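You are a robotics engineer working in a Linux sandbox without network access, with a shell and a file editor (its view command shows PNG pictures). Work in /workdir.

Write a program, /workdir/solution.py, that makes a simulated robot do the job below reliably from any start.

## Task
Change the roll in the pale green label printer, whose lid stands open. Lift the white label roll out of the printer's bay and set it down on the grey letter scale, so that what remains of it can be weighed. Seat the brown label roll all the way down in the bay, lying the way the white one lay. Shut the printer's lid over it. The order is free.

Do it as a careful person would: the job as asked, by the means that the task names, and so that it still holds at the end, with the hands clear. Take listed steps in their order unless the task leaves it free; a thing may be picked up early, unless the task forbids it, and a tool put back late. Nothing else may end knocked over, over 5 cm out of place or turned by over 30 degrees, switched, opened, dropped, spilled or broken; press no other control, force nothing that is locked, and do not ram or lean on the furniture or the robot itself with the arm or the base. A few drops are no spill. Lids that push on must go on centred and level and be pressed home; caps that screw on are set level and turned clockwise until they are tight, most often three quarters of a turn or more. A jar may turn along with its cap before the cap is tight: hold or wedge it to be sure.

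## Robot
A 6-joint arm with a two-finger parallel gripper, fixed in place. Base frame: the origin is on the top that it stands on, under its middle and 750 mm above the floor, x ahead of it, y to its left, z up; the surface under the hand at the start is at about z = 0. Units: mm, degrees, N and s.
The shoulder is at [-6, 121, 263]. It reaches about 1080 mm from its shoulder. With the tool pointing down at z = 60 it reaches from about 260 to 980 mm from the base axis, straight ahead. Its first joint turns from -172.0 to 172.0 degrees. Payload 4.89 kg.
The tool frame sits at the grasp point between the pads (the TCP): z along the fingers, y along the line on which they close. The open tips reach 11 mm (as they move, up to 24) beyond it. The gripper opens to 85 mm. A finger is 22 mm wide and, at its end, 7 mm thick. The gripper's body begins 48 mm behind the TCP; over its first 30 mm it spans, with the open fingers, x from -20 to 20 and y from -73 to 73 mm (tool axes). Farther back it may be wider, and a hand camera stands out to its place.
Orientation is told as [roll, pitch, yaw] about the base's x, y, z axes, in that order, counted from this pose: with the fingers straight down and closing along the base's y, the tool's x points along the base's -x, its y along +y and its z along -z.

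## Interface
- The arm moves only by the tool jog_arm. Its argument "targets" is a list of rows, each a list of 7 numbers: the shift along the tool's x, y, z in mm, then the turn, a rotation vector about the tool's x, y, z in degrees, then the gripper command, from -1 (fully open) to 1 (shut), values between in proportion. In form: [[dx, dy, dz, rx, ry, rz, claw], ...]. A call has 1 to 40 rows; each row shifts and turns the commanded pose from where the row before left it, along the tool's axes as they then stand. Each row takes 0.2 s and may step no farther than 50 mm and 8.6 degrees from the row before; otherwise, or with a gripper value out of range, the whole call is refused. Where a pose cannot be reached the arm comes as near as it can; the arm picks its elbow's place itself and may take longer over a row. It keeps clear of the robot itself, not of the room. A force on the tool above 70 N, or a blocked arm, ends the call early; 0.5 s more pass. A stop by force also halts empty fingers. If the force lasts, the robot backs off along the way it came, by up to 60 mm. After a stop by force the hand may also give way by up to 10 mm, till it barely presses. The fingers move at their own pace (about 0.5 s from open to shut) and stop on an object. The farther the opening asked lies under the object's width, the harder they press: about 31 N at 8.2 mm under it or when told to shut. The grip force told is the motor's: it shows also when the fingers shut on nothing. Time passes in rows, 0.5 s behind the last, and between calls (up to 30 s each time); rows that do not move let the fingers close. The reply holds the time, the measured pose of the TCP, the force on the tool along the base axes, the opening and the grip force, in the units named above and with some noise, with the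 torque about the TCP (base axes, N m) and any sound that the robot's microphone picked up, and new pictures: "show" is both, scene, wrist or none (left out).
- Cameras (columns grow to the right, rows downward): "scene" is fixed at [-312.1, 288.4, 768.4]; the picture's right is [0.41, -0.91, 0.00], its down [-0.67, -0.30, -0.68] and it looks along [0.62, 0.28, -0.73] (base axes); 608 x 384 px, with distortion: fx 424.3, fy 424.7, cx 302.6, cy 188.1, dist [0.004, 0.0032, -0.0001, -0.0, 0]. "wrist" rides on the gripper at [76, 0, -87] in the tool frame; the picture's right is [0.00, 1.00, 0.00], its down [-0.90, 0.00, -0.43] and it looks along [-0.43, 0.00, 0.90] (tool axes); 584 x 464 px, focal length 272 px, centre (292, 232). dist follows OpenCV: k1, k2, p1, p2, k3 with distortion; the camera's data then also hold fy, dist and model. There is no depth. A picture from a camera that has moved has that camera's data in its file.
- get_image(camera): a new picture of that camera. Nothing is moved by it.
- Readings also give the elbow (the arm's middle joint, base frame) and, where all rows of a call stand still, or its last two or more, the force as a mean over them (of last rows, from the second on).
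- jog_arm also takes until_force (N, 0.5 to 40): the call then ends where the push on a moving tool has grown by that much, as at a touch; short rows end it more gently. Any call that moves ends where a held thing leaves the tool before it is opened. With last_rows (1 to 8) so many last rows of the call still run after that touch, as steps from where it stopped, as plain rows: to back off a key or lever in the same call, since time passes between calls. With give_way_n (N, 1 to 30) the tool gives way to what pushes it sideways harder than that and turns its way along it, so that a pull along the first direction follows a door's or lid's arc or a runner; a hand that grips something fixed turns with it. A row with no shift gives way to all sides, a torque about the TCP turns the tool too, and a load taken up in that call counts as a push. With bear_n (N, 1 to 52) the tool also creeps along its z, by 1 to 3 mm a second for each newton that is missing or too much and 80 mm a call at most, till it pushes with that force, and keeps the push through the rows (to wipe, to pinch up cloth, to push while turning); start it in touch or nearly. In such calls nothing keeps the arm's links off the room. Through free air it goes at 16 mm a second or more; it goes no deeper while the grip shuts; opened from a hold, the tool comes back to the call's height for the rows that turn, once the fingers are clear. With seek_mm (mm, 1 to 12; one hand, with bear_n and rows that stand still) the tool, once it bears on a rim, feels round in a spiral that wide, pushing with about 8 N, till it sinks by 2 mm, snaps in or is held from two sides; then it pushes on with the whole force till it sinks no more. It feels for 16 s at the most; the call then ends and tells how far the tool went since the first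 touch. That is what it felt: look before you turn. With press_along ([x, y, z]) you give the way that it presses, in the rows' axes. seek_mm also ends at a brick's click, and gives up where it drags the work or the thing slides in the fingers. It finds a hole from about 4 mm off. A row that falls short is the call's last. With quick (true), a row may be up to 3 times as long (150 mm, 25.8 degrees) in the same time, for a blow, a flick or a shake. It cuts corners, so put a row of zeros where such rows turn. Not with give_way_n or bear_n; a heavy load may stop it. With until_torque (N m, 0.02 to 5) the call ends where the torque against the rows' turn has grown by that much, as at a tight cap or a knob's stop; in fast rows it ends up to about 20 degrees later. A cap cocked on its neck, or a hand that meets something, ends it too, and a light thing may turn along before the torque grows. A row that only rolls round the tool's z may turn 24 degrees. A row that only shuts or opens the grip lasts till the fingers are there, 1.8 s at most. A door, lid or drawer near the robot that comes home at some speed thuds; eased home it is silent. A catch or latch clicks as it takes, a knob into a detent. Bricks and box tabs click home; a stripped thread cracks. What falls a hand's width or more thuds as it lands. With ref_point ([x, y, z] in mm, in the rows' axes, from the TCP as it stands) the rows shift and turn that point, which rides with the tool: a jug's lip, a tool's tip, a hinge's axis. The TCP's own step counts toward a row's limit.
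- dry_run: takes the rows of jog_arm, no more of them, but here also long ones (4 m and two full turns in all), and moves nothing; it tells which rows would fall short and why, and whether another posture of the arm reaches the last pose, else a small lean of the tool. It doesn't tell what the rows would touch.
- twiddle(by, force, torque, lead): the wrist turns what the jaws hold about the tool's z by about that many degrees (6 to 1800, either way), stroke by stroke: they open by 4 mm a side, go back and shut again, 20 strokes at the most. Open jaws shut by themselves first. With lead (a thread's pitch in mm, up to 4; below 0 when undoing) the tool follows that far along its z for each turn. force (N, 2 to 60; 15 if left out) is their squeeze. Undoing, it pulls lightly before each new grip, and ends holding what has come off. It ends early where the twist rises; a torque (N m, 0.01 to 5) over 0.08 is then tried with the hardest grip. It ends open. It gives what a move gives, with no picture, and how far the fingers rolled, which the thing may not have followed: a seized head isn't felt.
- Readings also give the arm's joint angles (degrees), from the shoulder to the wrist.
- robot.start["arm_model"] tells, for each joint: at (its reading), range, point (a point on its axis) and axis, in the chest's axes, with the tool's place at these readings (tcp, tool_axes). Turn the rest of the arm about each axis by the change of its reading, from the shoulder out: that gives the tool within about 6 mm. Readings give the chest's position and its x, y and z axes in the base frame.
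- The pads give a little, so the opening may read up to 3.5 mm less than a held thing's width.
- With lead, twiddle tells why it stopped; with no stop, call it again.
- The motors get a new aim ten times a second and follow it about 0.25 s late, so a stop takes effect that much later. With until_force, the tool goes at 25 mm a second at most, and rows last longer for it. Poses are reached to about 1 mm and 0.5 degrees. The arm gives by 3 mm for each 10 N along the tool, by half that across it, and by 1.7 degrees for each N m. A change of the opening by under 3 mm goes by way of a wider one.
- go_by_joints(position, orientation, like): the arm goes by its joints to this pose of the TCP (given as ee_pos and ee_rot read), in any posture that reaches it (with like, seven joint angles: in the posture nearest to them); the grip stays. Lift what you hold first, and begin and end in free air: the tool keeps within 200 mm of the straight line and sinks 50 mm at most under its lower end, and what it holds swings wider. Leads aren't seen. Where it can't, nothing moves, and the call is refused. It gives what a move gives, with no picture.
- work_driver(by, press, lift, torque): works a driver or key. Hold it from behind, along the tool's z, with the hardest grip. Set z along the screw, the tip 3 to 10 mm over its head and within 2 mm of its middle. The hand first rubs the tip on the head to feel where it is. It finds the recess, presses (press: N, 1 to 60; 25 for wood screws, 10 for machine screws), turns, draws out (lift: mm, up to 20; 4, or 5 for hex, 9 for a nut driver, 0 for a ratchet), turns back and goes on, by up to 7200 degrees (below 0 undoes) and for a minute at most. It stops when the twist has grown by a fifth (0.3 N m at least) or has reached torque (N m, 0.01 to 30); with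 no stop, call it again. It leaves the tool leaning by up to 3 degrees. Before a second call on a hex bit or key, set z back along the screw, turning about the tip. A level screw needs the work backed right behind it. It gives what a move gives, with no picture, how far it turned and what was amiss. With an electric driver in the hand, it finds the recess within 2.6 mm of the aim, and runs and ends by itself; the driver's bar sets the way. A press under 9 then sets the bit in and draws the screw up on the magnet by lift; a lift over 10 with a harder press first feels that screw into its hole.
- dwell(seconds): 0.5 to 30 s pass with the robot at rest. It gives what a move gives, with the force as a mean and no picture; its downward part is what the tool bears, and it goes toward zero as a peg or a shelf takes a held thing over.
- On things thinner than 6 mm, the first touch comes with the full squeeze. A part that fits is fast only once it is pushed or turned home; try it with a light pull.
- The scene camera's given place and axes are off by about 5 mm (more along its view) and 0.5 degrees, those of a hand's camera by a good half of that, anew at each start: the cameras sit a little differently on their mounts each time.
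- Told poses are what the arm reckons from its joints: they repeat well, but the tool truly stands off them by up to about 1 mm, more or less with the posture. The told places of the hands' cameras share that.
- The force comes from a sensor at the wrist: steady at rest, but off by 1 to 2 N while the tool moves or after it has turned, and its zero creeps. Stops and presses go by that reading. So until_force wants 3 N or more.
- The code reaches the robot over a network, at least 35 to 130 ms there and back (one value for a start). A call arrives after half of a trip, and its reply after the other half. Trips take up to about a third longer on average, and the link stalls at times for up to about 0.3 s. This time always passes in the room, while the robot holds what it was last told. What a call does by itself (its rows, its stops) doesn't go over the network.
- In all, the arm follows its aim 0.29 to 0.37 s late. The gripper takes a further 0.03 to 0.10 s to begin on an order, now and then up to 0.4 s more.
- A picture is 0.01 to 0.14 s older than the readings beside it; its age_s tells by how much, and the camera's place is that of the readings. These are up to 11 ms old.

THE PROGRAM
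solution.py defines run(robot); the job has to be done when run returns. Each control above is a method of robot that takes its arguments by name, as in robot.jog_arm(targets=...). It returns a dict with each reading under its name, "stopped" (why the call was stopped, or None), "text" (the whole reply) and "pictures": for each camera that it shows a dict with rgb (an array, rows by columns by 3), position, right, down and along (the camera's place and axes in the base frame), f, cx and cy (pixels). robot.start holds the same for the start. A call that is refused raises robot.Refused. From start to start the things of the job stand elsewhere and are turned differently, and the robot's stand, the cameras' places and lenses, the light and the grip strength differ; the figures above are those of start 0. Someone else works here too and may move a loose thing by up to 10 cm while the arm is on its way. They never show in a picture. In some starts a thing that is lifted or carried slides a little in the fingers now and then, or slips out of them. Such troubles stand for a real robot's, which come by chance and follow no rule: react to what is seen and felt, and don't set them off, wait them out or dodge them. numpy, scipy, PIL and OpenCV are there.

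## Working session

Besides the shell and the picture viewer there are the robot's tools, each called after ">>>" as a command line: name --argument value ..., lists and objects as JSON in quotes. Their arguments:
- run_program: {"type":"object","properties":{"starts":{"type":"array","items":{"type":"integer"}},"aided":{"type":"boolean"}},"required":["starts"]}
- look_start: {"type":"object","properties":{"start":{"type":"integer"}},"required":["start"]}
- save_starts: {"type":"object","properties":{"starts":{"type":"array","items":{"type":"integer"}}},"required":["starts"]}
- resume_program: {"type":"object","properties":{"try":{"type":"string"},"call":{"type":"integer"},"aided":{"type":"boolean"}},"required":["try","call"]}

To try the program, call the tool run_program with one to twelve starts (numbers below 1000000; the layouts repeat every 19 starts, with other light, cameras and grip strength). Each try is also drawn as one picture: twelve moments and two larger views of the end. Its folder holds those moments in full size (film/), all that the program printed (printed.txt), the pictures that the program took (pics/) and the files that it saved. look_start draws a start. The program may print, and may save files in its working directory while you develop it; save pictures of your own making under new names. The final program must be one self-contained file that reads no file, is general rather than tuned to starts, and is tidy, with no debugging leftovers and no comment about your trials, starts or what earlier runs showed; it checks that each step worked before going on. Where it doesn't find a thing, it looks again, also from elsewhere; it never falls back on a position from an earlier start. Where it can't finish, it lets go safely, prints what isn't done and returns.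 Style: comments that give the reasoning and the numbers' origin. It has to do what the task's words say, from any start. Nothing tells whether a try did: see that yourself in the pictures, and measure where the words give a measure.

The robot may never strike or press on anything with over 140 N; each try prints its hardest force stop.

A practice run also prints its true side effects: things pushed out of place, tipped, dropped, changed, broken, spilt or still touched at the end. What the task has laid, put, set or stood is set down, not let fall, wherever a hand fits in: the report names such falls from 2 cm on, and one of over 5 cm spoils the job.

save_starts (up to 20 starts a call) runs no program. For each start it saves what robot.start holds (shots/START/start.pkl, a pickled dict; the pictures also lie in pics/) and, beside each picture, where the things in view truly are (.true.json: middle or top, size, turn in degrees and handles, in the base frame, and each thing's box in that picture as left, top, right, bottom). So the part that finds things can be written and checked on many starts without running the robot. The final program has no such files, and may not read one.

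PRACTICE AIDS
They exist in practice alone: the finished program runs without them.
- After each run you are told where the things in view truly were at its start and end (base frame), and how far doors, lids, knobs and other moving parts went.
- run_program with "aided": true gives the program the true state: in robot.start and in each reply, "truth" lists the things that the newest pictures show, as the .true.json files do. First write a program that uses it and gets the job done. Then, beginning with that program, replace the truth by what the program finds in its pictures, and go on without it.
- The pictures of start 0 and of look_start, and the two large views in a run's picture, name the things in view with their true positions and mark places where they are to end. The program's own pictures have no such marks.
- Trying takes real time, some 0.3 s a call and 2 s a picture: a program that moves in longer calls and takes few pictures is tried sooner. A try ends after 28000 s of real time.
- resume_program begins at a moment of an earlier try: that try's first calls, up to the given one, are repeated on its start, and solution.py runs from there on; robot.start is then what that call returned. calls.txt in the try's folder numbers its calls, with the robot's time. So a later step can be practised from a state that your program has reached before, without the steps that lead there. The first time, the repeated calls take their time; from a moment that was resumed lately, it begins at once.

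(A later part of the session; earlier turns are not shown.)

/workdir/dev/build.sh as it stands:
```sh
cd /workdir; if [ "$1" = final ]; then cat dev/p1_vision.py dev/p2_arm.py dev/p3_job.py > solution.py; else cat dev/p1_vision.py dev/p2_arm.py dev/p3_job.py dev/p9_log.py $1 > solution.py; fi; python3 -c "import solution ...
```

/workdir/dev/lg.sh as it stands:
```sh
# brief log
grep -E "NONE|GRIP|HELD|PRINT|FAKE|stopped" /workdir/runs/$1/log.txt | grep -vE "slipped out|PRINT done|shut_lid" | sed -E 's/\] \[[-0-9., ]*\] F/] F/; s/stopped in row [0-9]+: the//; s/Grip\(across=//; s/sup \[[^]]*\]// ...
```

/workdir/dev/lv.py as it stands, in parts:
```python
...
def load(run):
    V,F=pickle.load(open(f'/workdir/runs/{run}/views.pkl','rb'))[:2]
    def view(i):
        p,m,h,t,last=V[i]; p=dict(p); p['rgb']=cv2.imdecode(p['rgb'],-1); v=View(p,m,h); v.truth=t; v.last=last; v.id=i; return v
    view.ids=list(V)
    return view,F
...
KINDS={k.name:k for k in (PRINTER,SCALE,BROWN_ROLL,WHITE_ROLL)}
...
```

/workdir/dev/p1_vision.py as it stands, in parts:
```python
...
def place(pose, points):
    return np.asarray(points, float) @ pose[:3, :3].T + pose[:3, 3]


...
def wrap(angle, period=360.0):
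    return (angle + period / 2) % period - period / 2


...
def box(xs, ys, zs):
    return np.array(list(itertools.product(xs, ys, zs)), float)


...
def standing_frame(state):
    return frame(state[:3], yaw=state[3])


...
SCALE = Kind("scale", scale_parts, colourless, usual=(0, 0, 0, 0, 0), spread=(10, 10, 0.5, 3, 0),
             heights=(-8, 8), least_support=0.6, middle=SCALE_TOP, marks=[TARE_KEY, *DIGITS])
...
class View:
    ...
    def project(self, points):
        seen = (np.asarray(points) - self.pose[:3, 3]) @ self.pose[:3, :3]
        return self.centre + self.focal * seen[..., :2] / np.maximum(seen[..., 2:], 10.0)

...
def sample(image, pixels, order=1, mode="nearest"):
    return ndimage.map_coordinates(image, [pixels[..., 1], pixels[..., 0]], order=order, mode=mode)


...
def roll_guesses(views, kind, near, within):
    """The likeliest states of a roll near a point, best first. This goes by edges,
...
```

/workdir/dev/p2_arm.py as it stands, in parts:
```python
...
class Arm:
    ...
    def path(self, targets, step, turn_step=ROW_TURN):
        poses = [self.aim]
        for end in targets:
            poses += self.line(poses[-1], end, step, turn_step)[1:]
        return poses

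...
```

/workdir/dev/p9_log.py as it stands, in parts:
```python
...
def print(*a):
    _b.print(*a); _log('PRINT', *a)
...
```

>>> run_program --starts '[4]' --aided true

```text
start 4: the program ran to its end; ended at 341 s after 171 calls; force stops 0; side effects: none; picture: runs/021_start4/film.png
truly, at the start (base frame, mm): white label roll middle [750.0, -69.0, 34.0], turned 180.0 degrees; letter scale pan top [980.0, -383.0, 18.0], turned 180.0 degrees; kraft label roll middle [344.0, 40.0, 24.0], turned 11.0 degrees; roll bay top [750.0, -69.0, 8.0], turned 180.0 degrees; label printer lid middle [750.0, -127.0, 117.0], turned to 105.0 degrees (shut 0.0, open 105.0); tape dispenser middle [615.0, -310.0, 36.0], turned -94.0 degrees; label printer plug middle [720.0, -240.0, 22.0], turned 180.0 degrees; label printer cord middle [747.0, -173.0, 34.0]; ink pad middle [716.0, -400.0, 8.0], turned 180.0 degrees; bird bookmark middle [384.0, -252.0, 15.0], turned 180.0 degrees; print key middle [725.0, 12.0, 70.0], slid to -0.0 (shut 0.0, open 2.0); metal feather bookmark middle [376.0, -346.0, 16.0], turned 180.0 degrees; label printer middle [750.0, -16.0, 35.0], turned 180.0 degrees; printer power key middle [775.0, 12.0, 70.0], slid to -0.0 (shut 0.0, open 2.0); empty wrapper middle [522.0, -462.0, 1.0], its own corners [[567.0, -436.0, 0.0], [470.0, -459.0, 1.0], [477.0, -488.0, 1.0], [574.0, -465.0, 1.0]], 100% lying open; wrapped notebook middle [349.0, -275.0, 8.0], turned 180.0 degrees
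truly, at the end (base frame, mm): white label roll middle [976.0, -382.0, 42.0], turned -113.0 degrees; letter scale pan top [980.0, -383.0, 18.0], turned 180.0 degrees; label printer lid middle [750.0, -70.0, 73.0], turned to -0.0 degrees (shut 0.0, open 105.0); letter scale tare button middle [925.0, -279.0, 19.0], slid to -0.0 (shut 0.0, open 2.0); rubber stamp middle [940.0, -200.0, 39.0], turned 180.0 degrees; ink pad middle [832.0, -400.0, 8.0], turned 180.0 degrees; label printer plug middle [720.0, -240.0, 22.0], turned 180.0 degrees; label printer cord middle [747.0, -173.0, 34.0]; letter scale middle [980.0, -365.0, 9.0], turned 180.0 degrees; ink pad middle [716.0, -400.0, 8.0], turned 180.0 degrees; stapler arm middle [1089.0, -206.0, 41.0], turned to -0.0 degrees (shut 0.0, open 9.0); stapler middle [1090.0, -205.0, 16.0], turned -174.0 degrees; tape dispenser middle [615.0, -310.0, 36.0], turned -94.0 degrees; glue stick middle [720.0, -535.0, 49.0], turned 180.0 degrees; printer power key middle [775.0, 12.0, 70.0], slid to -0.0 (shut 0.0, open 2.0); label printer middle [750.0, -16.0, 35.0], turned 180.0 degrees
truly, parts that move: label printer lid turns from 0 (shut) to 105 (open) degrees: 105 at the start, -0 to 105 on the way, -0 at the end; print key slides from 0 (shut) to 2 (open) mm: -0 at the start, -0 to -0 on the way, -0 at the end; printer power key slides from 0 (shut) to 2 (open) mm: -0 at the start, -0 to -0 on the way, -0 at the end; letter scale tare button slides from 0 (shut) to 2 (open) mm: -0 at the start, -0 to -0 on the way, -0 at the end; stapler arm turns from 0 (shut) to 9 (open) degrees: -0 at the start, -0 to -0 on the way, -0 at the end; tapes drawer slides from 0 (shut) to 110 (open) mm: 0 at the start, 0 to 0 on the way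, 0 at the end; erasers drawer slides from 0 (shut) to 110 (open) mm: 0 at the start, 0 to 0 on the way, 0 at the end; clips drawer slides from 0 (shut) to 110 (open) mm: 0 at the start, 0 to 0 on the way, 0 at the end
the white roll slipped out of the fingers
the fingers did not close squarely on the brown roll
the brown roll slipped out of the fingers
done: white roll on the scale
done: brown roll seated
done: lid shut
```

```bash
cd /workdir && bash dev/lg.sh 021_start4; grep -E "FIT confirm" runs/021_start4/log.txt | sed -E 's/sup \[[^]]*\]//; s/FIT [a-z_<]* //' | cut -c1-150; bash dev/build.sh
```

```text
  GRIP False, flip=180, lean=0) rel [-0.4  0.3 35.3] 0.2 -1.2
40 move<carry<carry_to t 64.8 [-33, -1, 140] F [0.2, 0.5, -0.4] w 40.0 0.0   held thing left the tool; t
  GRIP False, flip=180, lean=0) rel [ 0.8  2.4 35.2] 0.4 -1.5
68 feel<set_down<weigh_white_roll t 123.8 [311, 221, 76] F [0.3, 0.1, 0.7] w 51.9 26.9   force on the tool changed by
  FIT inspect<find<survey [23, 24] brown roll NONE [943.1, -206.2, 24.3, 95.3, -59.7]  0.32 [[344.0, 40.0, 24.0], 11.0, [0.0, 47.0]]
  GRIP False, flip=180, lean=0) rel [-107.2 -406.4   25.6] 10.9 -0.1
PRINT the fingers did not close squarely on the brown roll
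  GRIP False, flip=180, lean=0) rel [-113.9 -306.    25.7] 5.0 0.6
FAKE [749.59606032 -67.80273005  91.86424221]
  GRIP False, flip=180, lean=0) rel [-0.7  0.3 35.3] 0.7 -0.8
  HELD [ 0.6  0.  29.2] [749.4 -67.5  90.8] [[749.0, -69.0, 89.0], 0.0, [56.0, 123.0]]
147 feel<lower_into_forks<seat_brown_roll t 285.5 [1, 0, 65] F [0.7, -0.5, 0.2] w 51.9 26.8   force on the tool changed b
  [13] white roll ok [749.3, -67.6, 35.4, 89.7, -0.1]  1.0 [[750.0, -69.0, 34.0], 180.0, [10.0, 58.0]]
  [18] white roll ok [751.5, -68.7, 35.2, 89.3, 0.7]  0.96 [[752.0, -70.0, 34.0], -180.0, [10.0, 58.0]]
  [29] brown roll ok [343.4, 40.6, 24.7, 100.5, 0.3]  1.0 [[344.0, 40.0, 24.0], 11.0, [0.0, 47.0]]
  [34] brown roll ok [443.8, 47.2, 25.6, 94.7, 0.8]  1.0 [[444.0, 46.0, 24.0], 5.0, [-9.0, 58.0]]
  [39] brown roll ok [749.3, -67.6, 35.4, 90.3, 0.1]  0.98 [[750.0, -68.0, 34.0], 0.0, [0.0, 67.0]]
  [40] printer ok [749.7, -68.0, 0.0, 269.9, 105.2]  0.99 [[750.0, -115.0, 73.0], 105.0]
  [41] printer ok [749.4, -68.2, -0.1, 269.8, 132.5]  1.0 [[750.0, -115.0, 73.0], 105.0]
  [41] brown roll ok [749.1, -68.4, 35.1, 269.4, -0.6]  0.96 [[750.0, -69.0, 34.0], 0.0, [0.0, 67.0]]
```

>>> run_program --starts '[6,8,9,10,11,12]' --aided true

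```text
start 6: the program ran to its end; ended at 210 s after 100 calls; force stops 0; side effects: none; picture: runs/022_start6/film.png
truly, at the start (base frame, mm): white label roll middle [508.0, 411.0, 34.0], turned -135.0 degrees; letter scale pan top [893.0, 352.0, 18.0], turned -135.0 degrees; kraft label roll middle [344.0, 414.0, 24.0], turned 39.0 degrees; roll bay top [508.0, 411.0, 8.0], turned -135.0 degrees; label printer lid middle [549.0, 370.0, 117.0], turned to 105.0 degrees (shut 0.0, open 105.0); metal feather bookmark middle [440.0, -49.0, 16.0], turned -135.0 degrees; highlighter cap middle [486.0, -69.0, 6.0], turned -135.0 degrees; tape dispenser middle [583.0, 145.0, 36.0], turned -49.0 degrees; highlighter cap middle [496.0, -82.0, 6.0], turned -135.0 degrees; bird bookmark middle [380.0, 23.0, 15.0], turned -135.0 degrees; empty wrapper middle [625.0, -28.0, 1.0], its own corners [[638.0, 22.0, 0.0], [586.0, -63.0, 1.0], [612.0, -79.0, 1.0], [664.0, 7.0, 1.0]], 100% lying open; acrylic organiser middle [708.0, -77.0, 75.0], turned -135.0 degrees; heart corner bookmark middle [386.0, -82.0, 16.0], turned -135.0 degrees; wrapped notebook middle [370.0, -18.0, 8.0], turned -135.0 degrees; highlighter middle [448.0, -107.0, 6.0], turned -135.0 degrees; stylus pen middle [473.0, -127.0, 6.0], turned -135.0 degrees
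truly, at the end (base frame, mm): white label roll middle [897.0, 352.0, 42.0], turned -68.0 degrees; letter scale pan top [893.0, 352.0, 18.0], turned -135.0 degrees; label printer lid middle [509.0, 410.0, 73.0], turned to -0.0 degrees (shut 0.0, open 105.0); letter scale tare button middle [781.0, 386.0, 19.0], slid to -0.0 (shut 0.0, open 2.0); letter scale middle [880.0, 364.0, 9.0], turned -135.0 degrees; rubber stamp middle [735.0, 453.0, 39.0], turned -135.0 degrees; ink pad middle [800.0, 235.0, 8.0], turned -135.0 degrees; stapler arm middle [844.0, 554.0, 41.0], turned to -0.0 degrees (shut 0.0, open 9.0); stapler middle [845.0, 555.0, 16.0], turned -129.0 degrees; label printer plug middle [608.0, 269.0, 22.0], turned -135.0 degrees; label printer cord middle [580.0, 336.0, 34.0]; ink pad middle [718.0, 153.0, 8.0], turned -135.0 degrees; dial middle [1103.0, 156.0, 198.0], turned to 0.0 degrees (shut 0.0, open 355.0); timer middle [1103.0, 156.0, 167.0], turned -135.0 degrees; trinket dish middle [1029.0, 82.0, 162.0], turned -135.0 degrees; tapes drawer middle [1099.0, 168.0, 100.0], slid to 0.0 (shut 0.0, open 110.0)
truly, parts that move: label printer lid turns from 0 (shut) to 105 (open) degrees: 105 at the start, -0 to 105 on the way, -0 at the end; printer power key slides from 0 (shut) to 2 (open) mm: -0 at the start, -0 to -0 on the way, -0 at the end; print key slides from 0 (shut) to 2 (open) mm: -0 at the start, -0 to -0 on the way, -0 at the end; letter scale tare button slides from 0 (shut) to 2 (open) mm: -0 at the start, -0 to -0 on the way, -0 at the end; stapler arm turns from 0 (shut) to 9 (open) degrees: -0 at the start, -0 to -0 on the way, -0 at the end; dial turns from 0 (shut) to 355 (open) degrees: 0 at the start, 0 to 0 on the way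, 0 at the end; tapes drawer slides from 0 (shut) to 110 (open) mm: 0 at the start, 0 to 0 on the way, 0 at the end; erasers drawer slides from 0 (shut) to 110 (open) mm: 0 at the start, 0 to 0 on the way, 0 at the end
done: white roll on the scale
done: brown roll seated
done: lid shut

start 8: the program ran to its end; ended at 291 s after 151 calls; force stops 0; side effects: none; picture: runs/022_start8/film.png
truly, at the start (base frame, mm): white label roll middle [750.0, -69.0, 34.0], turned 180.0 degrees; letter scale pan top [980.0, -383.0, 18.0], turned 180.0 degrees; kraft label roll middle [400.0, 34.0, 24.0], turned -138.0 degrees; roll bay top [750.0, -69.0, 8.0], turned 180.0 degrees; label printer lid middle [750.0, -127.0, 117.0], turned to 105.0 degrees (shut 0.0, open 105.0); bird bookmark middle [384.0, -252.0, 15.0], turned 180.0 degrees; zebra bookmark middle [328.0, -233.0, 15.0], turned 180.0 degrees; wrapped notebook middle [349.0, -275.0, 8.0], turned 180.0 degrees; metal feather bookmark middle [376.0, -346.0, 16.0], turned 180.0 degrees; heart corner bookmark middle [314.0, -331.0, 16.0], turned 180.0 degrees; glitter pen middle [258.0, -269.0, 6.0], turned 90.0 degrees; pencil middle [268.0, -292.0, 4.0], turned 90.0 degrees; wrapped craft mat middle [211.0, -231.0, 1.0], turned 179.0 degrees; highlighter cap middle [394.0, -393.0, 6.0], turned 180.0 degrees; pen button middle [257.0, -342.0, 6.0], slid to -0.0 (shut 0.0, open 4.0); glue tape roller middle [217.0, -298.0, 7.0], turned -180.0 degrees
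truly, at the end (base frame, mm): white label roll middle [975.0, -343.0, 42.0], turned -111.0 degrees; label printer lid middle [750.0, -70.0, 73.0], turned to -0.0 degrees (shut 0.0, open 105.0); letter scale tare button middle [925.0, -279.0, 19.0], slid to -0.0 (shut 0.0, open 2.0); rubber stamp middle [940.0, -200.0, 39.0], turned 180.0 degrees; label printer cord middle [747.0, -173.0, 34.0]; label printer plug middle [720.0, -240.0, 22.0], turned 180.0 degrees; ink pad middle [832.0, -400.0, 8.0], turned 180.0 degrees; letter scale middle [980.0, -365.0, 9.0], turned 180.0 degrees; stapler arm middle [1089.0, -206.0, 41.0], turned to -0.0 degrees (shut 0.0, open 9.0); stapler middle [1090.0, -205.0, 16.0], turned -174.0 degrees; ink pad middle [716.0, -400.0, 8.0], turned 180.0 degrees; printer power key middle [775.0, 12.0, 70.0], slid to -0.0 (shut 0.0, open 2.0); label printer middle [750.0, -16.0, 35.0], turned -180.0 degrees; tape dispenser middle [615.0, -310.0, 36.0], turned -94.0 degrees; print key middle [725.0, 12.0, 70.0], slid to -0.0 (shut 0.0, open 2.0); book middle [703.0, -616.0, 118.0], turned -90.0 degrees
truly, parts that move: label printer lid turns from 0 (shut) to 105 (open) degrees: 105 at the start, -0 to 105 on the way, -0 at the end; pen button slides from 0 (shut) to 4 (open) mm: -0 at the start, -0 to -0 on the way, -0 at the end; printer power key slides from 0 (shut) to 2 (open) mm: -0 at the start, -0 to -0 on the way, -0 at the end; print key slides from 0 (shut) to 2 (open) mm: -0 at the start, -0 to -0 on the way, -0 at the end; letter scale tare button slides from 0 (shut) to 2 (open) mm: -0 at the start, -0 to -0 on the way, -0 at the end; stapler arm turns from 0 (shut) to 9 (open) degrees: -0 at the start, -0 to -0 on the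 way, -0 at the end
the white roll slipped out of the fingers
the brown roll slipped out of the fingers
done: white roll on the scale
done: brown roll seated
done: lid shut

start 9: the program ran to its end; ended at 209 s after 109 calls; force stops 0; side effects: none; picture: runs/022_start9/film.png
truly, at the start (base frame, mm): white label roll middle [750.0, -68.0, 34.0], turned -180.0 degrees; letter scale pan top [980.0, -383.0, 18.0], turned 180.0 degrees; kraft label roll middle [459.0, 30.0, 24.0], turned -158.0 degrees; label printer lid middle [750.0, -127.0, 117.0], turned to 105.0 degrees (shut 0.0, open 105.0); print key middle [725.0, 12.0, 70.0], slid to -0.0 (shut 0.0, open 2.0); printer power key middle [775.0, 12.0, 70.0], slid to -0.0 (shut 0.0, open 2.0); label printer middle [750.0, -16.0, 35.0], turned -180.0 degrees; label printer cord middle [748.0, -173.0, 34.0]; label printer plug middle [720.0, -240.0, 22.0], turned 180.0 degrees
truly, at the end (base frame, mm): white label roll middle [983.0, -349.0, 42.0], turned -111.0 degrees; letter scale pan top [980.0, -383.0, 18.0], turned 180.0 degrees; label printer lid middle [751.0, -70.0, 73.0], turned to -0.0 degrees (shut 0.0, open 105.0); letter scale tare button middle [925.0, -279.0, 19.0], slid to -0.0 (shut 0.0, open 2.0); rubber stamp middle [940.0, -200.0, 39.0], turned 180.0 degrees; label printer cord middle [748.0, -173.0, 34.0]; label printer plug middle [720.0, -240.0, 22.0], turned 180.0 degrees; ink pad middle [832.0, -400.0, 8.0], turned 180.0 degrees; letter scale middle [980.0, -365.0, 9.0], turned 180.0 degrees; stapler arm middle [1089.0, -205.0, 41.0], turned to -0.0 degrees (shut 0.0, open 9.0); stapler middle [1090.0, -205.0, 16.0], turned -174.0 degrees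; ink pad middle [716.0, -400.0, 8.0], turned 180.0 degrees; printer power key middle [775.0, 12.0, 70.0], slid to -0.0 (shut 0.0, open 2.0); label printer middle [750.0, -16.0, 35.0], turned -180.0 degrees; tape dispenser middle [615.0, -310.0, 36.0], turned -94.0 degrees; print key middle [725.0, 12.0, 70.0], slid to -0.0 (shut 0.0, open 2.0)
truly, parts that move: label printer lid turns from 0 (shut) to 105 (open) degrees: 105 at the start, -0 to 105 on the way, -0 at the end; print key slides from 0 (shut) to 2 (open) mm: -0 at the start, -0 to -0 on the way, -0 at the end; printer power key slides from 0 (shut) to 2 (open) mm: -0 at the start, -0 to -0 on the way, -0 at the end; letter scale tare button slides from 0 (shut) to 2 (open) mm: -0 at the start, -0 to -0 on the way, -0 at the end; stapler arm turns from 0 (shut) to 9 (open) degrees: -0 at the start, -0 to -0 on the way, -0 at the end; tapes drawer slides from 0 (shut) to 110 (open) mm: 0 at the start, 0 to 0 on the way, 0 at the end
done: white roll on the scale
done: brown roll seated
done: lid shut

start 10: the program ran to its end; ended at 279 s after 133 calls; force stops 0; side effects: none; picture: runs/022_start10/film.png
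truly, at the start (base frame, mm): white label roll middle [473.0, 376.0, 34.0], turned -135.0 degrees; letter scale pan top [858.0, 316.0, 18.0], turned -135.0 degrees; kraft label roll middle [329.0, 162.0, 24.0], turned -128.0 degrees; roll bay top [473.0, 376.0, 8.0], turned -135.0 degrees; label printer lid middle [514.0, 334.0, 117.0], turned to 105.0 degrees (shut 0.0, open 105.0); tape dispenser middle [548.0, 110.0, 36.0], turned -49.0 degrees; label printer plug middle [573.0, 233.0, 22.0], turned -135.0 degrees; label printer cord middle [545.0, 301.0, 34.0]; bird bookmark middle [344.0, -12.0, 15.0], turned -135.0 degrees; metal feather bookmark middle [405.0, -85.0, 16.0], turned -135.0 degrees; ink pad middle [683.0, 118.0, 8.0], turned -135.0 degrees; empty wrapper middle [590.0, -63.0, 1.0], its own corners [[603.0, -13.0, 0.0], [551.0, -98.0, 1.0], [576.0, -114.0, 1.0], [628.0, -28.0, 1.0]], 100% lying open; highlighter cap middle [450.0, -105.0, 6.0], turned -135.0 degrees; highlighter cap middle [461.0, -117.0, 6.0], turned -135.0 degrees; wrapped notebook middle [335.0, -53.0, 8.0], turned -135.0 degrees; acrylic organiser middle [673.0, -112.0, 75.0], turned -135.0 degrees
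truly, at the end (base frame, mm): white label roll middle [858.0, 316.0, 42.0], turned -68.0 degrees; letter scale pan top [858.0, 316.0, 18.0], turned -135.0 degrees; label printer lid middle [473.0, 374.0, 73.0], turned to -0.0 degrees (shut 0.0, open 105.0); letter scale middle [845.0, 329.0, 9.0], turned -135.0 degrees; letter scale tare button middle [745.0, 351.0, 19.0], slid to -0.0 (shut 0.0, open 2.0); stapler arm middle [809.0, 519.0, 41.0], turned to -0.0 degrees (shut 0.0, open 9.0); rubber stamp middle [700.0, 417.0, 39.0], turned -135.0 degrees; stapler middle [810.0, 520.0, 16.0], turned -129.0 degrees; ink pad middle [765.0, 200.0, 8.0], turned -135.0 degrees; dial middle [1068.0, 120.0, 198.0], turned to 0.0 degrees (shut 0.0, open 355.0); timer middle [1068.0, 120.0, 167.0], turned -135.0 degrees; tapes drawer middle [1064.0, 133.0, 100.0], slid to 0.0 (shut 0.0, open 110.0); badge press plunger middle [1032.0, 637.0, 163.0], slid to -0.0 (shut 0.0, open 46.0); rose badge blank middle [909.0, 612.0, 3.0], turned -135.0 degrees; trinket dish middle [993.0, 46.0, 162.0], turned -135.0 degrees; label printer plug middle [573.0, 233.0, 22.0], turned -135.0 degrees
truly, parts that move: label printer lid turns from 0 (shut) to 105 (open) degrees: 105 at the start, -0 to 105 on the way, -0 at the end; printer power key slides from 0 (shut) to 2 (open) mm: -0 at the start, -0 to -0 on the way, -0 at the end; print key slides from 0 (shut) to 2 (open) mm: -0 at the start, -0 to -0 on the way, -0 at the end; letter scale tare button slides from 0 (shut) to 2 (open) mm: -0 at the start, -0 to -0 on the way, -0 at the end; stapler arm turns from 0 (shut) to 9 (open) degrees: -0 at the start, -0 to -0 on the way, -0 at the end; dial turns from 0 (shut) to 355 (open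) degrees: 0 at the start, 0 to 0 on the way, 0 at the end; tapes drawer slides from 0 (shut) to 110 (open) mm: 0 at the start, 0 to 0 on the way, 0 at the end; clips drawer slides from 0 (shut) to 110 (open) mm: 0 at the start, 0 to 0 on the way, 0 at the end
the fingers met something on their way to the brown roll
done: white roll on the scale
done: brown roll seated
done: lid shut

start 11: the program ran to its end; ended at 370 s after 199 calls; force stops 0; side effects: none; picture: runs/022_start11/film.png
truly, at the start (base frame, mm): white label roll middle [68.0, 600.0, 34.0], turned -90.0 degrees; letter scale pan top [383.0, 830.0, 18.0], turned -90.0 degrees; kraft label roll middle [90.0, 450.0, 24.0], turned 40.0 degrees; roll bay top [68.0, 600.0, 8.0], turned -90.0 degrees; label printer lid middle [127.0, 600.0, 117.0], turned to 105.0 degrees (shut 0.0, open 105.0); print key middle [-12.0, 575.0, 70.0], slid to -0.0 (shut 0.0, open 2.0); label printer cord middle [173.0, 598.0, 34.0]; printer power key middle [-12.0, 625.0, 70.0], slid to -0.0 (shut 0.0, open 2.0); label printer plug middle [240.0, 570.0, 22.0], turned -90.0 degrees; label printer middle [16.0, 600.0, 35.0], turned -90.0 degrees; tape dispenser middle [310.0, 465.0, 36.0], turned -4.0 degrees; bird bookmark middle [252.0, 235.0, 15.0], turned -90.0 degrees; zebra bookmark middle [233.0, 179.0, 15.0], turned -90.0 degrees; wrapped notebook middle [274.0, 199.0, 8.0], turned -90.0 degrees; metal feather bookmark middle [346.0, 227.0, 16.0], turned -90.0 degrees
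truly, at the end (base frame, mm): white label roll middle [319.0, 855.0, 42.0], turned -18.0 degrees; letter scale pan top [383.0, 830.0, 18.0], turned -90.0 degrees; label printer lid middle [70.0, 601.0, 73.0], turned to -0.0 degrees (shut 0.0, open 105.0); printer power key middle [-12.0, 625.0, 70.0], slid to -0.0 (shut 0.0, open 2.0); print key middle [-12.0, 575.0, 70.0], slid to -0.0 (shut 0.0, open 2.0); label printer middle [16.0, 600.0, 35.0], turned -90.0 degrees; label printer cord middle [173.0, 598.0, 34.0]; label printer plug middle [240.0, 570.0, 22.0], turned -90.0 degrees; rubber stamp middle [200.0, 790.0, 39.0], turned -90.0 degrees; letter scale tare button middle [279.0, 775.0, 19.0], slid to -0.0 (shut 0.0, open 2.0); tape dispenser middle [310.0, 465.0, 36.0], turned -4.0 degrees; stapler arm middle [205.0, 939.0, 41.0], turned to -0.0 degrees (shut 0.0, open 9.0); ink pad middle [400.0, 682.0, 8.0], turned -90.0 degrees; ink pad middle [400.0, 566.0, 8.0], turned -90.0 degrees; stapler middle [205.0, 940.0, 16.0], turned -84.0 degrees; letter scale middle [365.0, 830.0, 9.0], turned -90.0 degrees
truly, parts that move: label printer lid turns from 0 (shut) to 105 (open) degrees: 105 at the start, -0 to 105 on the way, -0 at the end; print key slides from 0 (shut) to 2 (open) mm: -0 at the start, -0 to -0 on the way, -0 at the end; printer power key slides from 0 (shut) to 2 (open) mm: -0 at the start, -0 to -0 on the way, -0 at the end; letter scale tare button slides from 0 (shut) to 2 (open) mm: -0 at the start, -0 to -0 on the way, -0 at the end; stapler arm turns from 0 (shut) to 9 (open) degrees: -0 at the start, -0 to -0 on the way, -0 at the end; dial turns from 0 (shut) to 355 (open) degrees: 0 at the start, 0 to 0 on the way, 0 at the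 end; tapes drawer slides from 0 (shut) to 110 (open) mm: 0 at the start, 0 to 0 on the way, 0 at the end; clips drawer slides from 0 (shut) to 110 (open) mm: 0 at the start, 0 to 0 on the way, 0 at the end
a move fell short: out of reach
the fingers did not close squarely on the white roll
the white roll does not show where it was
the white roll does not show where it was
the white roll does not show where it was
the white roll does not show where it was
the white roll does not show where it was
the white roll does not show where it was
NOT done: white roll on the scale
done: brown roll seated
done: lid shut

start 12: the program ran to its end; ended at 247 s after 125 calls; force stops 0; side effects: none; picture: runs/022_start12/film.png
truly, at the start (base frame, mm): white label roll middle [69.0, 700.0, 34.0], turned -90.0 degrees; letter scale pan top [383.0, 930.0, 18.0], turned -90.0 degrees; kraft label roll middle [17.0, 517.0, 24.0], turned 81.0 degrees; roll bay top [69.0, 700.0, 8.0], turned -90.0 degrees; label printer lid middle [127.0, 700.0, 117.0], turned to 105.0 degrees (shut 0.0, open 105.0); print key middle [-12.0, 675.0, 70.0], slid to -0.0 (shut 0.0, open 2.0); printer power key middle [-12.0, 725.0, 70.0], slid to -0.0 (shut 0.0, open 2.0)
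truly, at the end (base frame, mm): white label roll middle [383.0, 934.0, 42.0], turned -19.0 degrees; letter scale pan top [383.0, 930.0, 18.0], turned -90.0 degrees; label printer lid middle [70.0, 700.0, 73.0], turned to -0.0 degrees (shut 0.0, open 105.0); letter scale tare button middle [279.0, 875.0, 19.0], slid to -0.0 (shut 0.0, open 2.0); rubber stamp middle [200.0, 890.0, 39.0], turned -90.0 degrees; ink pad middle [400.0, 782.0, 8.0], turned -90.0 degrees; letter scale middle [365.0, 930.0, 9.0], turned -90.0 degrees; label printer plug middle [240.0, 670.0, 22.0], turned -90.0 degrees; label printer cord middle [173.0, 698.0, 34.0]; ink pad middle [400.0, 666.0, 8.0], turned -90.0 degrees; stapler arm middle [205.0, 1039.0, 41.0], turned to -0.0 degrees (shut 0.0, open 9.0); stapler middle [205.0, 1040.0, 16.0], turned -84.0 degrees; tape dispenser middle [310.0, 565.0, 36.0], turned -4.0 degrees; glue stick middle [535.0, 670.0, 49.0], turned -90.0 degrees; printer power key middle [-12.0, 725.0, 70.0], slid to -0.0 (shut 0.0, open 2.0); label printer middle [16.0, 700.0, 35.0], turned -90.0 degrees
truly, parts that move: label printer lid turns from 0 (shut) to 105 (open) degrees: 105 at the start, -0 to 105 on the way, -0 at the end; print key slides from 0 (shut) to 2 (open) mm: -0 at the start, -0 to -0 on the way, -0 at the end; printer power key slides from 0 (shut) to 2 (open) mm: -0 at the start, -0 to -0 on the way, -0 at the end; letter scale tare button slides from 0 (shut) to 2 (open) mm: -0 at the start, -0 to -0 on the way, -0 at the end; stapler arm turns from 0 (shut) to 9 (open) degrees: -0 at the start, -0 to -0 on the way, -0 at the end; tapes drawer slides from 0 (shut) to 110 (open) mm: 0 at the start, 0 to 0 on the way, 0 at the end;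 erasers drawer slides from 0 (shut) to 110 (open) mm: 0 at the start, 0 to 0 on the way, 0 at the end; clips drawer slides from 0 (shut) to 110 (open) mm: 0 at the start, 0 to 0 on the way, 0 at the end
the fingers did not close squarely on the brown roll
done: white roll on the scale
done: brown roll seated
done: lid shut
```

```bash
cd /workdir; bash dev/lg.sh 022_start11 175; grep -n -B7 "fell short" runs/022_start11/log.txt | cut -c1-170;  grep -n -B5 "squarely" runs/022_start11/log.txt | cut -c1-170; for s in 8 9; do echo == $s; grep -E "set_down|white_roll_on_pan" runs/022_start$s/log.txt | grep -v look_down | sed -E 's/sup \[[^]]*\]//' | cut -c1-170; done; grep -n -B4 -A12 "met something" runs/022_start10/log.txt | grep -v look_down | cut -c1-170
```

```text
  GRIP False, flip=0, lean=0) rel [-0.2  1.2 34.2] -0.2 4.2
43 feel<set_down<weigh_white_roll t 84.1 [312, 224, 74] F [0.5, -0.1, 0.2] w 52.1 43.1   force on the tool changed by
  FIT inspect<find<white_roll_on_pan [15, 16] white roll NONE [384.4, 833.7, 43.3, 70.8, 4.0]  0.65 [[384.0, 834.0, 42.0], -21.0, [18.0, 65.0]]
PRINT a move fell short: out of reach
  GRIP False, flip=0, lean=0) rel [316.6 232.1  43.5] 68.0 -1.8
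PRINT the fingers did not close squarely on the white roll
  GRIP False, flip=0, lean=0) rel [251.5 253.   43. ] 72.0 0.5
  FIT confirm<pick<fetch [27] white roll NONE [320.8, 854.8, 42.8, 72.2, -0.6]  0.64 [[319.0, 855.0, 42.0], -18.0, [11.0, 73.0]]
PRINT the white roll does not show where it was
  GRIP False, flip=0, lean=0) rel [251.6 253.6  43. ] 72.0 -0.0
  FIT confirm<pick<fetch [32] white roll NONE [320.6, 854.6, 42.4, 71.9, -0.5]  0.64 [[319.0, 855.0, 42.0], -18.0, [11.0, 73.0]]
PRINT the white roll does not show where it was
  GRIP False, flip=0, lean=0) rel [251.7 253.2  43. ] 71.8 -0.2
  FIT confirm<pick<fetch [37] white roll NONE [320.7, 854.7, 42.5, 72.2, -0.4]  0.63 [[319.0, 855.0, 42.0], -18.0, [11.0, 73.0]]
PRINT the white roll does not show where it was
  GRIP False, flip=0, lean=0) rel [251.7 253.4  42.9] 72.2 -0.4
  FIT confirm<pick<fetch [42] white roll NONE [320.8, 854.7, 42.5, 71.5, -0.5]  0.64 [[319.0, 855.0, 42.0], -18.0, [11.0, 73.0]]
PRINT the white roll does not show where it was
  GRIP False, flip=0, lean=0) rel [251.5 253.5  42.9] 72.2 -0.1
  FIT confirm<pick<fetch [47] white roll NONE [320.4, 854.6, 43.0, 71.9, -0.3]  0.63 [[319.0, 855.0, 42.0], -18.0, [11.0, 73.0]]
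PRINT the white roll does not show where it was
  GRIP False, flip=0, lean=0) rel [251.6 253.7  42.2] 71.9 0.5
  FIT confirm<pick<fetch [52] white roll NONE [320.7, 854.9, 42.5, 71.8, -0.8]  0.64 [[319.0, 855.0, 42.0], -18.0, [11.0, 73.0]]
PRINT the white roll does not show where it was
  GRIP False, flip=180, lean=0) rel [  21.2 -150.    25.3] -50.2 -0.0
  HELD [-0.5  0.  30.4] [ 70.4 600.   91.1] [[70.0, 600.0, 90.0], 90.0, [66.0, 114.0]]
181 feel<lower_into_forks<seat_brown_roll t 325.8 [-1, 0, 65] F [-0.2, -0.1, 0.4] w 52.1 42.9   force on the tool changed b
PRINT NOT done: white roll on the scale
52-  FIT recognise<inspect<find [14] scale ok [366.5, 829.7, -1.0, 0.2, 0.0] sup [1.0, 1.0] 1.0 [[383.0, 830.0, 18.0], -90.0]
53-49 move<travel<look_down_on t 93.6 [342, 179, 229] [-0.2, -11.8, 68.9] F [0.4, -0.5, -0.7] w 84.8 0.0  
54-50 rest<look<look_down_on t 94.5 [342, 179, 229] [-0.3, -11.8, 68.9] F [0.6, 0.0, -0.8] w 84.8 0.1  
55-51 move<travel<look_down_on t 96.0 [260, 212, 230] [0.1, -11.8, 68.8] F [0.2, -0.1, -0.4] w 84.8 0.0  
56-52 rest<look<look_down_on t 96.9 [260, 212, 230] [0.2, -11.9, 68.8] F [0.2, 0.2, 0.2] w 84.8 0.1  
57-  FIT inspect<find<white_roll_on_pan [15, 16] white roll NONE [384.4, 833.7, 43.3, 70.8, 4.0] sup [0.65, 0.64, 0.64, 0.65, 0.62] 0.65 [[384.0, 834.0, 42.0], -21.0, [18
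58-54 move<travel<look_out_at t 105.9 [67, -255, 271] [0.1, -17.0, 165.5] F [-1.7, 1.2, 0.2] w 84.8 0.0  
59:PRINT a move fell short: out of reach
74-67 rest<look<pick t 127.6 [317, 232, 143] [0.1, -0.1, 68.3] F [0.0, -0.3, -0.7] w 58.7 0.1  
75-  FIT confirm<pick<fetch [22] white roll ok [385.5, 834.0, 42.5, 69.1, -0.2] sup [0.74] 0.74 [[384.0, 834.0, 42.0], -21.0, [18.0, 65.0]]
76-68 move<pick<fetch t 128.8 [317, 233, 122] [0.1, -0.1, 68.8] F [0.2, -0.2, -0.7] w 58.7 0.0  
77-69 feel<pick<fetch t 132.9 [316, 233, 72] [0.1, -0.1, 68.8] F [0.7, 0.0, -0.3] w 58.7 0.1  
78-70 rest<set_opening<take_hold t 134.5 [316, 233, 72] [0.1, -0.1, 69.3] F [0.6, -0.1, 0.0] w 39.9 0.1  
79:PRINT the fingers did not close squarely on the white roll
== 8
67 feel<set_down<weigh_white_roll t 119.2 [275, 217, 78] [-0.1, -20.4, -20.3] F [-0.5, 0.1, -0.3] w 52.0 31.1  
68 feel<set_down<weigh_white_roll t 121.5 [275, 217, 73] [0.0, -20.4, -20.3] F [-0.3, 0.0, 0.3] w 52.0 30.5  stopped in row 8: the force on the tool changed by
70 move<let_go<set_down t 124.8 [272, 209, 96] [0.0, -20.4, -20.4] F [0.8, -0.2, -0.6] w 59.2 0.1  
  FIT inspect<find<white_roll_on_pan [20, 21] white roll ok [974.0, -339.8, 43.5, 161.4, -1.6]  0.82 [[975.0, -343.0, 42.0], -111.0, [9.0, 75.0]]
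  FIT inspect<find<white_roll_on_pan [40, 41] white roll ok [974.2, -340.1, 43.8, 160.9, -1.3]  0.86 [[975.0, -343.0, 42.0], -111.0, [9.0, 75.0]]
== 9
46 feel<set_down<weigh_white_roll t 77.4 [277, 219, 78] [-0.1, -20.2, -20.5] F [0.0, -0.2, -0.7] w 51.9 27.6  
47 feel<set_down<weigh_white_roll t 79.9 [277, 219, 72] [0.0, -20.3, -20.5] F [-0.2, -0.3, 0.5] w 51.9 28.0  stopped in row 10: the force on the tool changed b
49 move<let_go<set_down t 83.0 [273, 211, 95] [0.0, -20.3, -20.5] F [0.1, 0.4, -0.6] w 59.3 0.0  
  FIT inspect<find<white_roll_on_pan [17, 18] white roll ok [981.6, -348.3, 42.4, -17.8, 2.1]  0.86 [[983.0, -349.0, 42.0], -111.0, [12.0, 72.0]]
  FIT inspect<find<white_roll_on_pan [32, 33] white roll ok [981.2, -348.4, 42.7, -18.1, 2.5]  0.81 [[983.0, -349.0, 42.0], -111.0, [12.0, 72.0]]
90-82 rest<look<pick t 162.2 [49, -253, 125] [0.2, 0.0, -38.5] F [-0.3, 2.0, 1.4] w 58.4 0.1  
91-  FIT confirm<pick<fetch [31] brown roll ok [327.7, 161.2, 25.1, 141.5, 0.2] sup [1.0] 1.0 [[329.0, 162.0, 24.0], -128.0, [0.0, 47.0]]
92-83 move<pick<fetch t 163.6 [49, -253, 105] [0.1, 0.1, -38.5] F [-0.5, 1.9, 1.5] w 58.4 0.0  
93-84 feel<pick<fetch t 167.3 [49, -253, 66] [0.2, 0.1, -38.5] F [-0.1, -0.5, 1.4] w 58.4 0.1  stopped in row 16: the force on the tool changed b
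94:PRINT the fingers met something on their way to the brown roll
95-85 move<withdraw<attempt t 169.1 [49, -253, 230] [0.2, 0.0, -38.4] F [0.2, 0.1, -1.0] w 58.4 0.0  
99-  FIT recognise<inspect<find [32] printer ok [472.0, 375.0, -0.5, 315.0, 105.3] sup [1.0, 1.0] 1.0 [[506.0, 343.0, 73.0], 105.0]
104-  FIT inspect<find<survey [33, 34] brown roll ok [366.1, 207.0, 24.9, 141.3, 1.2] sup [0.0, 0.95, 0.95, 0.95, 0.95] 0.95 [[367.0, 208.0, 24.0], -129.0, [0.0, 47.0]]
```

```bash
cd /workdir && grep -h "scale ok" runs/022_start8/log.txt runs/022_start9/log.txt | cut -c1-120; python3 dev/lv.py 3 0.72 022_start11:15,16,27,17 022_start8:8 022_start9:8
```

```text
  FIT recognise<inspect<find [8] scale ok [979.8, -363.5, -0.8, 90.5, 0.0] sup [0.49, 1.0] 1.0 [[980.0, -383.0, 18.0], 1
  FIT recognise<inspect<find [9] scale ok [980.0, -363.6, -0.4, 90.6, 0.0] sup [1.0, 1.0] 1.0 [[980.0, -383.0, 18.0], 18
  FIT recognise<inspect<find [14] scale ok [979.7, -363.5, -0.6, 90.5, 0.0] sup [0.99, 0.99] 0.99 [[980.0, -383.0, 18.0]
  FIT recognise<inspect<find [19] scale ok [980.0, -363.4, -0.8, 90.6, 0.0] sup [1.0, 1.0] 1.0 [[980.0, -383.0, 18.0], 1
  FIT recognise<inspect<find [39] scale ok [979.5, -363.5, -0.8, 90.6, 0.0] sup [0.99, 0.99] 0.99 [[980.0, -383.0, 18.0]
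  FIT recognise<inspect<find [10] scale ok [980.4, -365.4, -2.2, 90.6, 0.0] sup [0.52, 1.0] 1.0 [[980.0, -383.0, 18.0], 
  FIT recognise<inspect<find [11] scale ok [980.5, -365.7, -2.1, 90.6, 0.0] sup [1.0, 1.0] 1.0 [[980.0, -383.0, 18.0], 1
  FIT recognise<inspect<find [16] scale ok [980.7, -365.8, -2.4, 90.6, 0.0] sup [1.0, 1.0] 1.0 [[980.0, -383.0, 18.0], 1
  FIT recognise<inspect<find [31] scale ok [980.6, -365.6, -2.3, 90.6, 0.0] sup [0.99, 0.99] 0.99 [[980.0, -383.0, 18.0]
```

View /tmp/v.png

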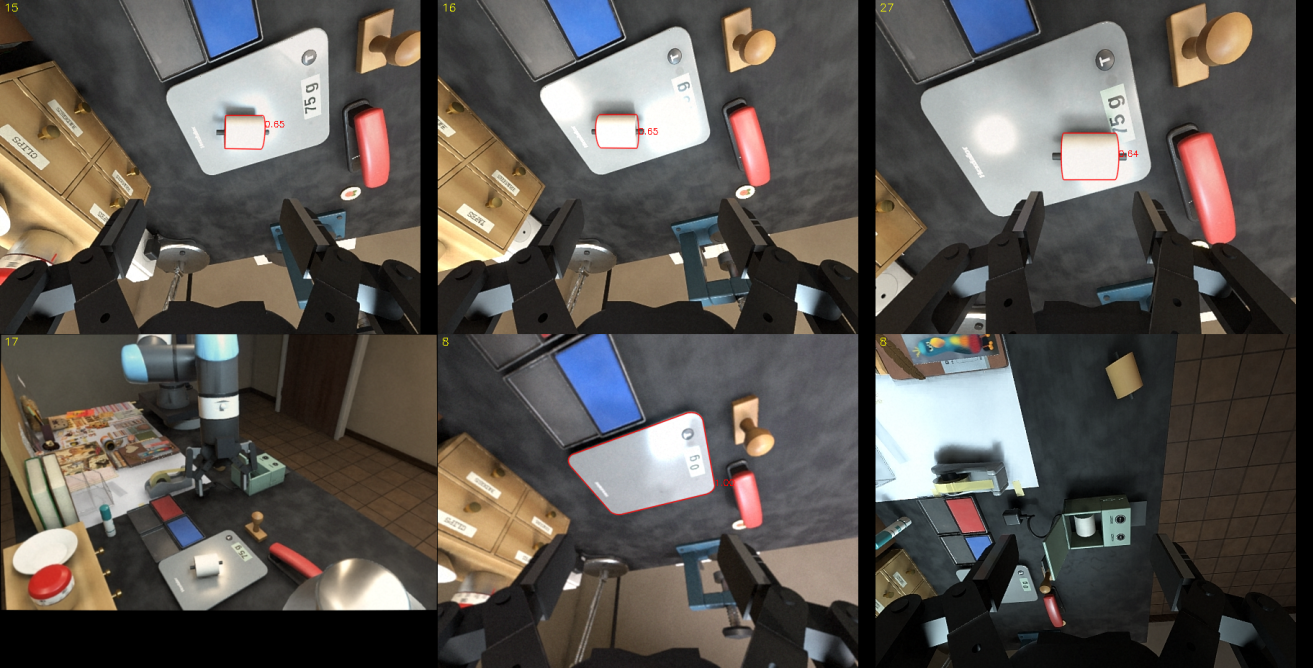

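```bash
cd /workdir && cat > dev/ds.py <<'EOF'
import sys,glob; sys.path.insert(0,'/workdir/dev')
from lv import *
import lv
TN={'white roll':'white label roll','brown roll':'kraft label roll','scale':'letter scale pan'}
def runs(lo=18,hi=999): return [r for r in sorted(os.listdir('/workdir/runs')) if lo<=int(r[:3])<=hi and os.path.exists(f'/workdir/runs/{r}/views.pkl')]
def cases(run,name):
    view,F=load(run); d={}
    for f in F:
        if f[2]==name: d.setdefault(tuple(f[1]),[]).append(f)
    for ids,fs in d.items():
        if len(ids)<3: yield view,ids,fs
def truth(v,name):
    t=[x for x in (v.truth or []) if x['name']==TN[name]]; return t[0] if t else None
EOF
cat > /tmp/t3.py <<'EOF'
import sys; sys.path.insert(0,'/workdir/dev')
from ds import *
for run in runs():
    out=[]
    for view,ids,fs in cases(run,'scale'):
        v=view(ids[0]); f=max(fs,key=lambda f:f[5][0]); s=f[4].copy(); t=truth(v,'scale')
        if not t: continue
        s[3]=t['yaw']+90+wrap(s[3]-t['yaw']-90,180)
        dark = cv2.morphologyEx(v.light, cv2.MORPH_BLACKHAT, np.ones((21, 21)))
        spots = (np.array(SCALE.marks)[:, None] + box(range(-8, 9, 2), range(-8, 9, 2), (0,))).reshape(-1, 3)
        out.append('%.0f/%.0f'%tuple(sample(dark, v.project(place(standing_frame(s+(0,0,0,k,0)), spots))).mean() for k in (0,180)))
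    print(run,' '.join(out))
EOF
python3 /tmp/t3.py
cat > /tmp/t4.py <<'EOF'
# cache of true and false roll fits
import sys; sys.path.insert(0,'/workdir/dev')
from ds import *
from multiprocessing import Pool
def work(run):
    res=[]
    for name in ('white roll','brown roll'):
      kind=KINDS[name]
      for view,ids,fs in cases(run,name):
        vs=[view(i) for i in ids]; t=truth(vs[-1],name)
        if not t: continue
        c=np.array(t['centre']); good=[f for f in fs if np.linalg.norm(f[4][:3]-c)<7]
        tr=max(good,key=lambda f:f[5][0])[4] if good else None
        false=[]
        if len(ids)==2:
            near=fs[0][3]
            hc=lv.has_colour
            lv.has_colour=lambda V,k,m: hc(V,k,m)&(np.linalg.norm((m-c)[:,:2],axis=1)>55)
            false=lv.roll_guesses(vs,kind,near,130); lv.has_colour=hc
        res.append((run,name,ids,c,tr,false))
    return res
with Pool(2) as p: R=sum(p.map(work,runs(),1),[])
pickle.dump(R,open('/tmp/cache.pkl','wb')); print(len(R))
EOF
time python3 /tmp/t4.py
```

```text
018_start0 48/3 53/3 53/3 48/2 52/3 53/3 56/5 58/5
019_start3 41/2 45/2 44/1 42/4 44/4
019_start5 44/2 47/2 48/5 52/6
019_start7 39/2 38/1 40/1 38/2 40/6 39/6
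020_start1 25/2 24/1 26/2 25/1 25/1 24/2 27/2 25/2 21/2 25/1 25/2 25/1 25/1 24/4 24/4
020_start2 33/1 33/2 32/2 33/2 33/2 34/1 33/1 33/1 33/2 33/1 33/2 33/5 32/4
021_start4 42/2 41/2 42/2 44/10 46/10
022_start10 23/2 24/2 24/3 24/3
022_start11 35/2 35/2 36/2 38/2 36/2 35/2 39/1 38/2 36/1 40/1
022_start12 40/4 43/4 43/5 42/5
022_start6 54/3 57/2 59/5 54/6
022_start8 30/2 34/2 33/3 36/2 39/2
022_start9 38/2 32/2 33/1 35/1
221
real	1m36.572s
user	2m58.350s
sys	0m2.981s
```

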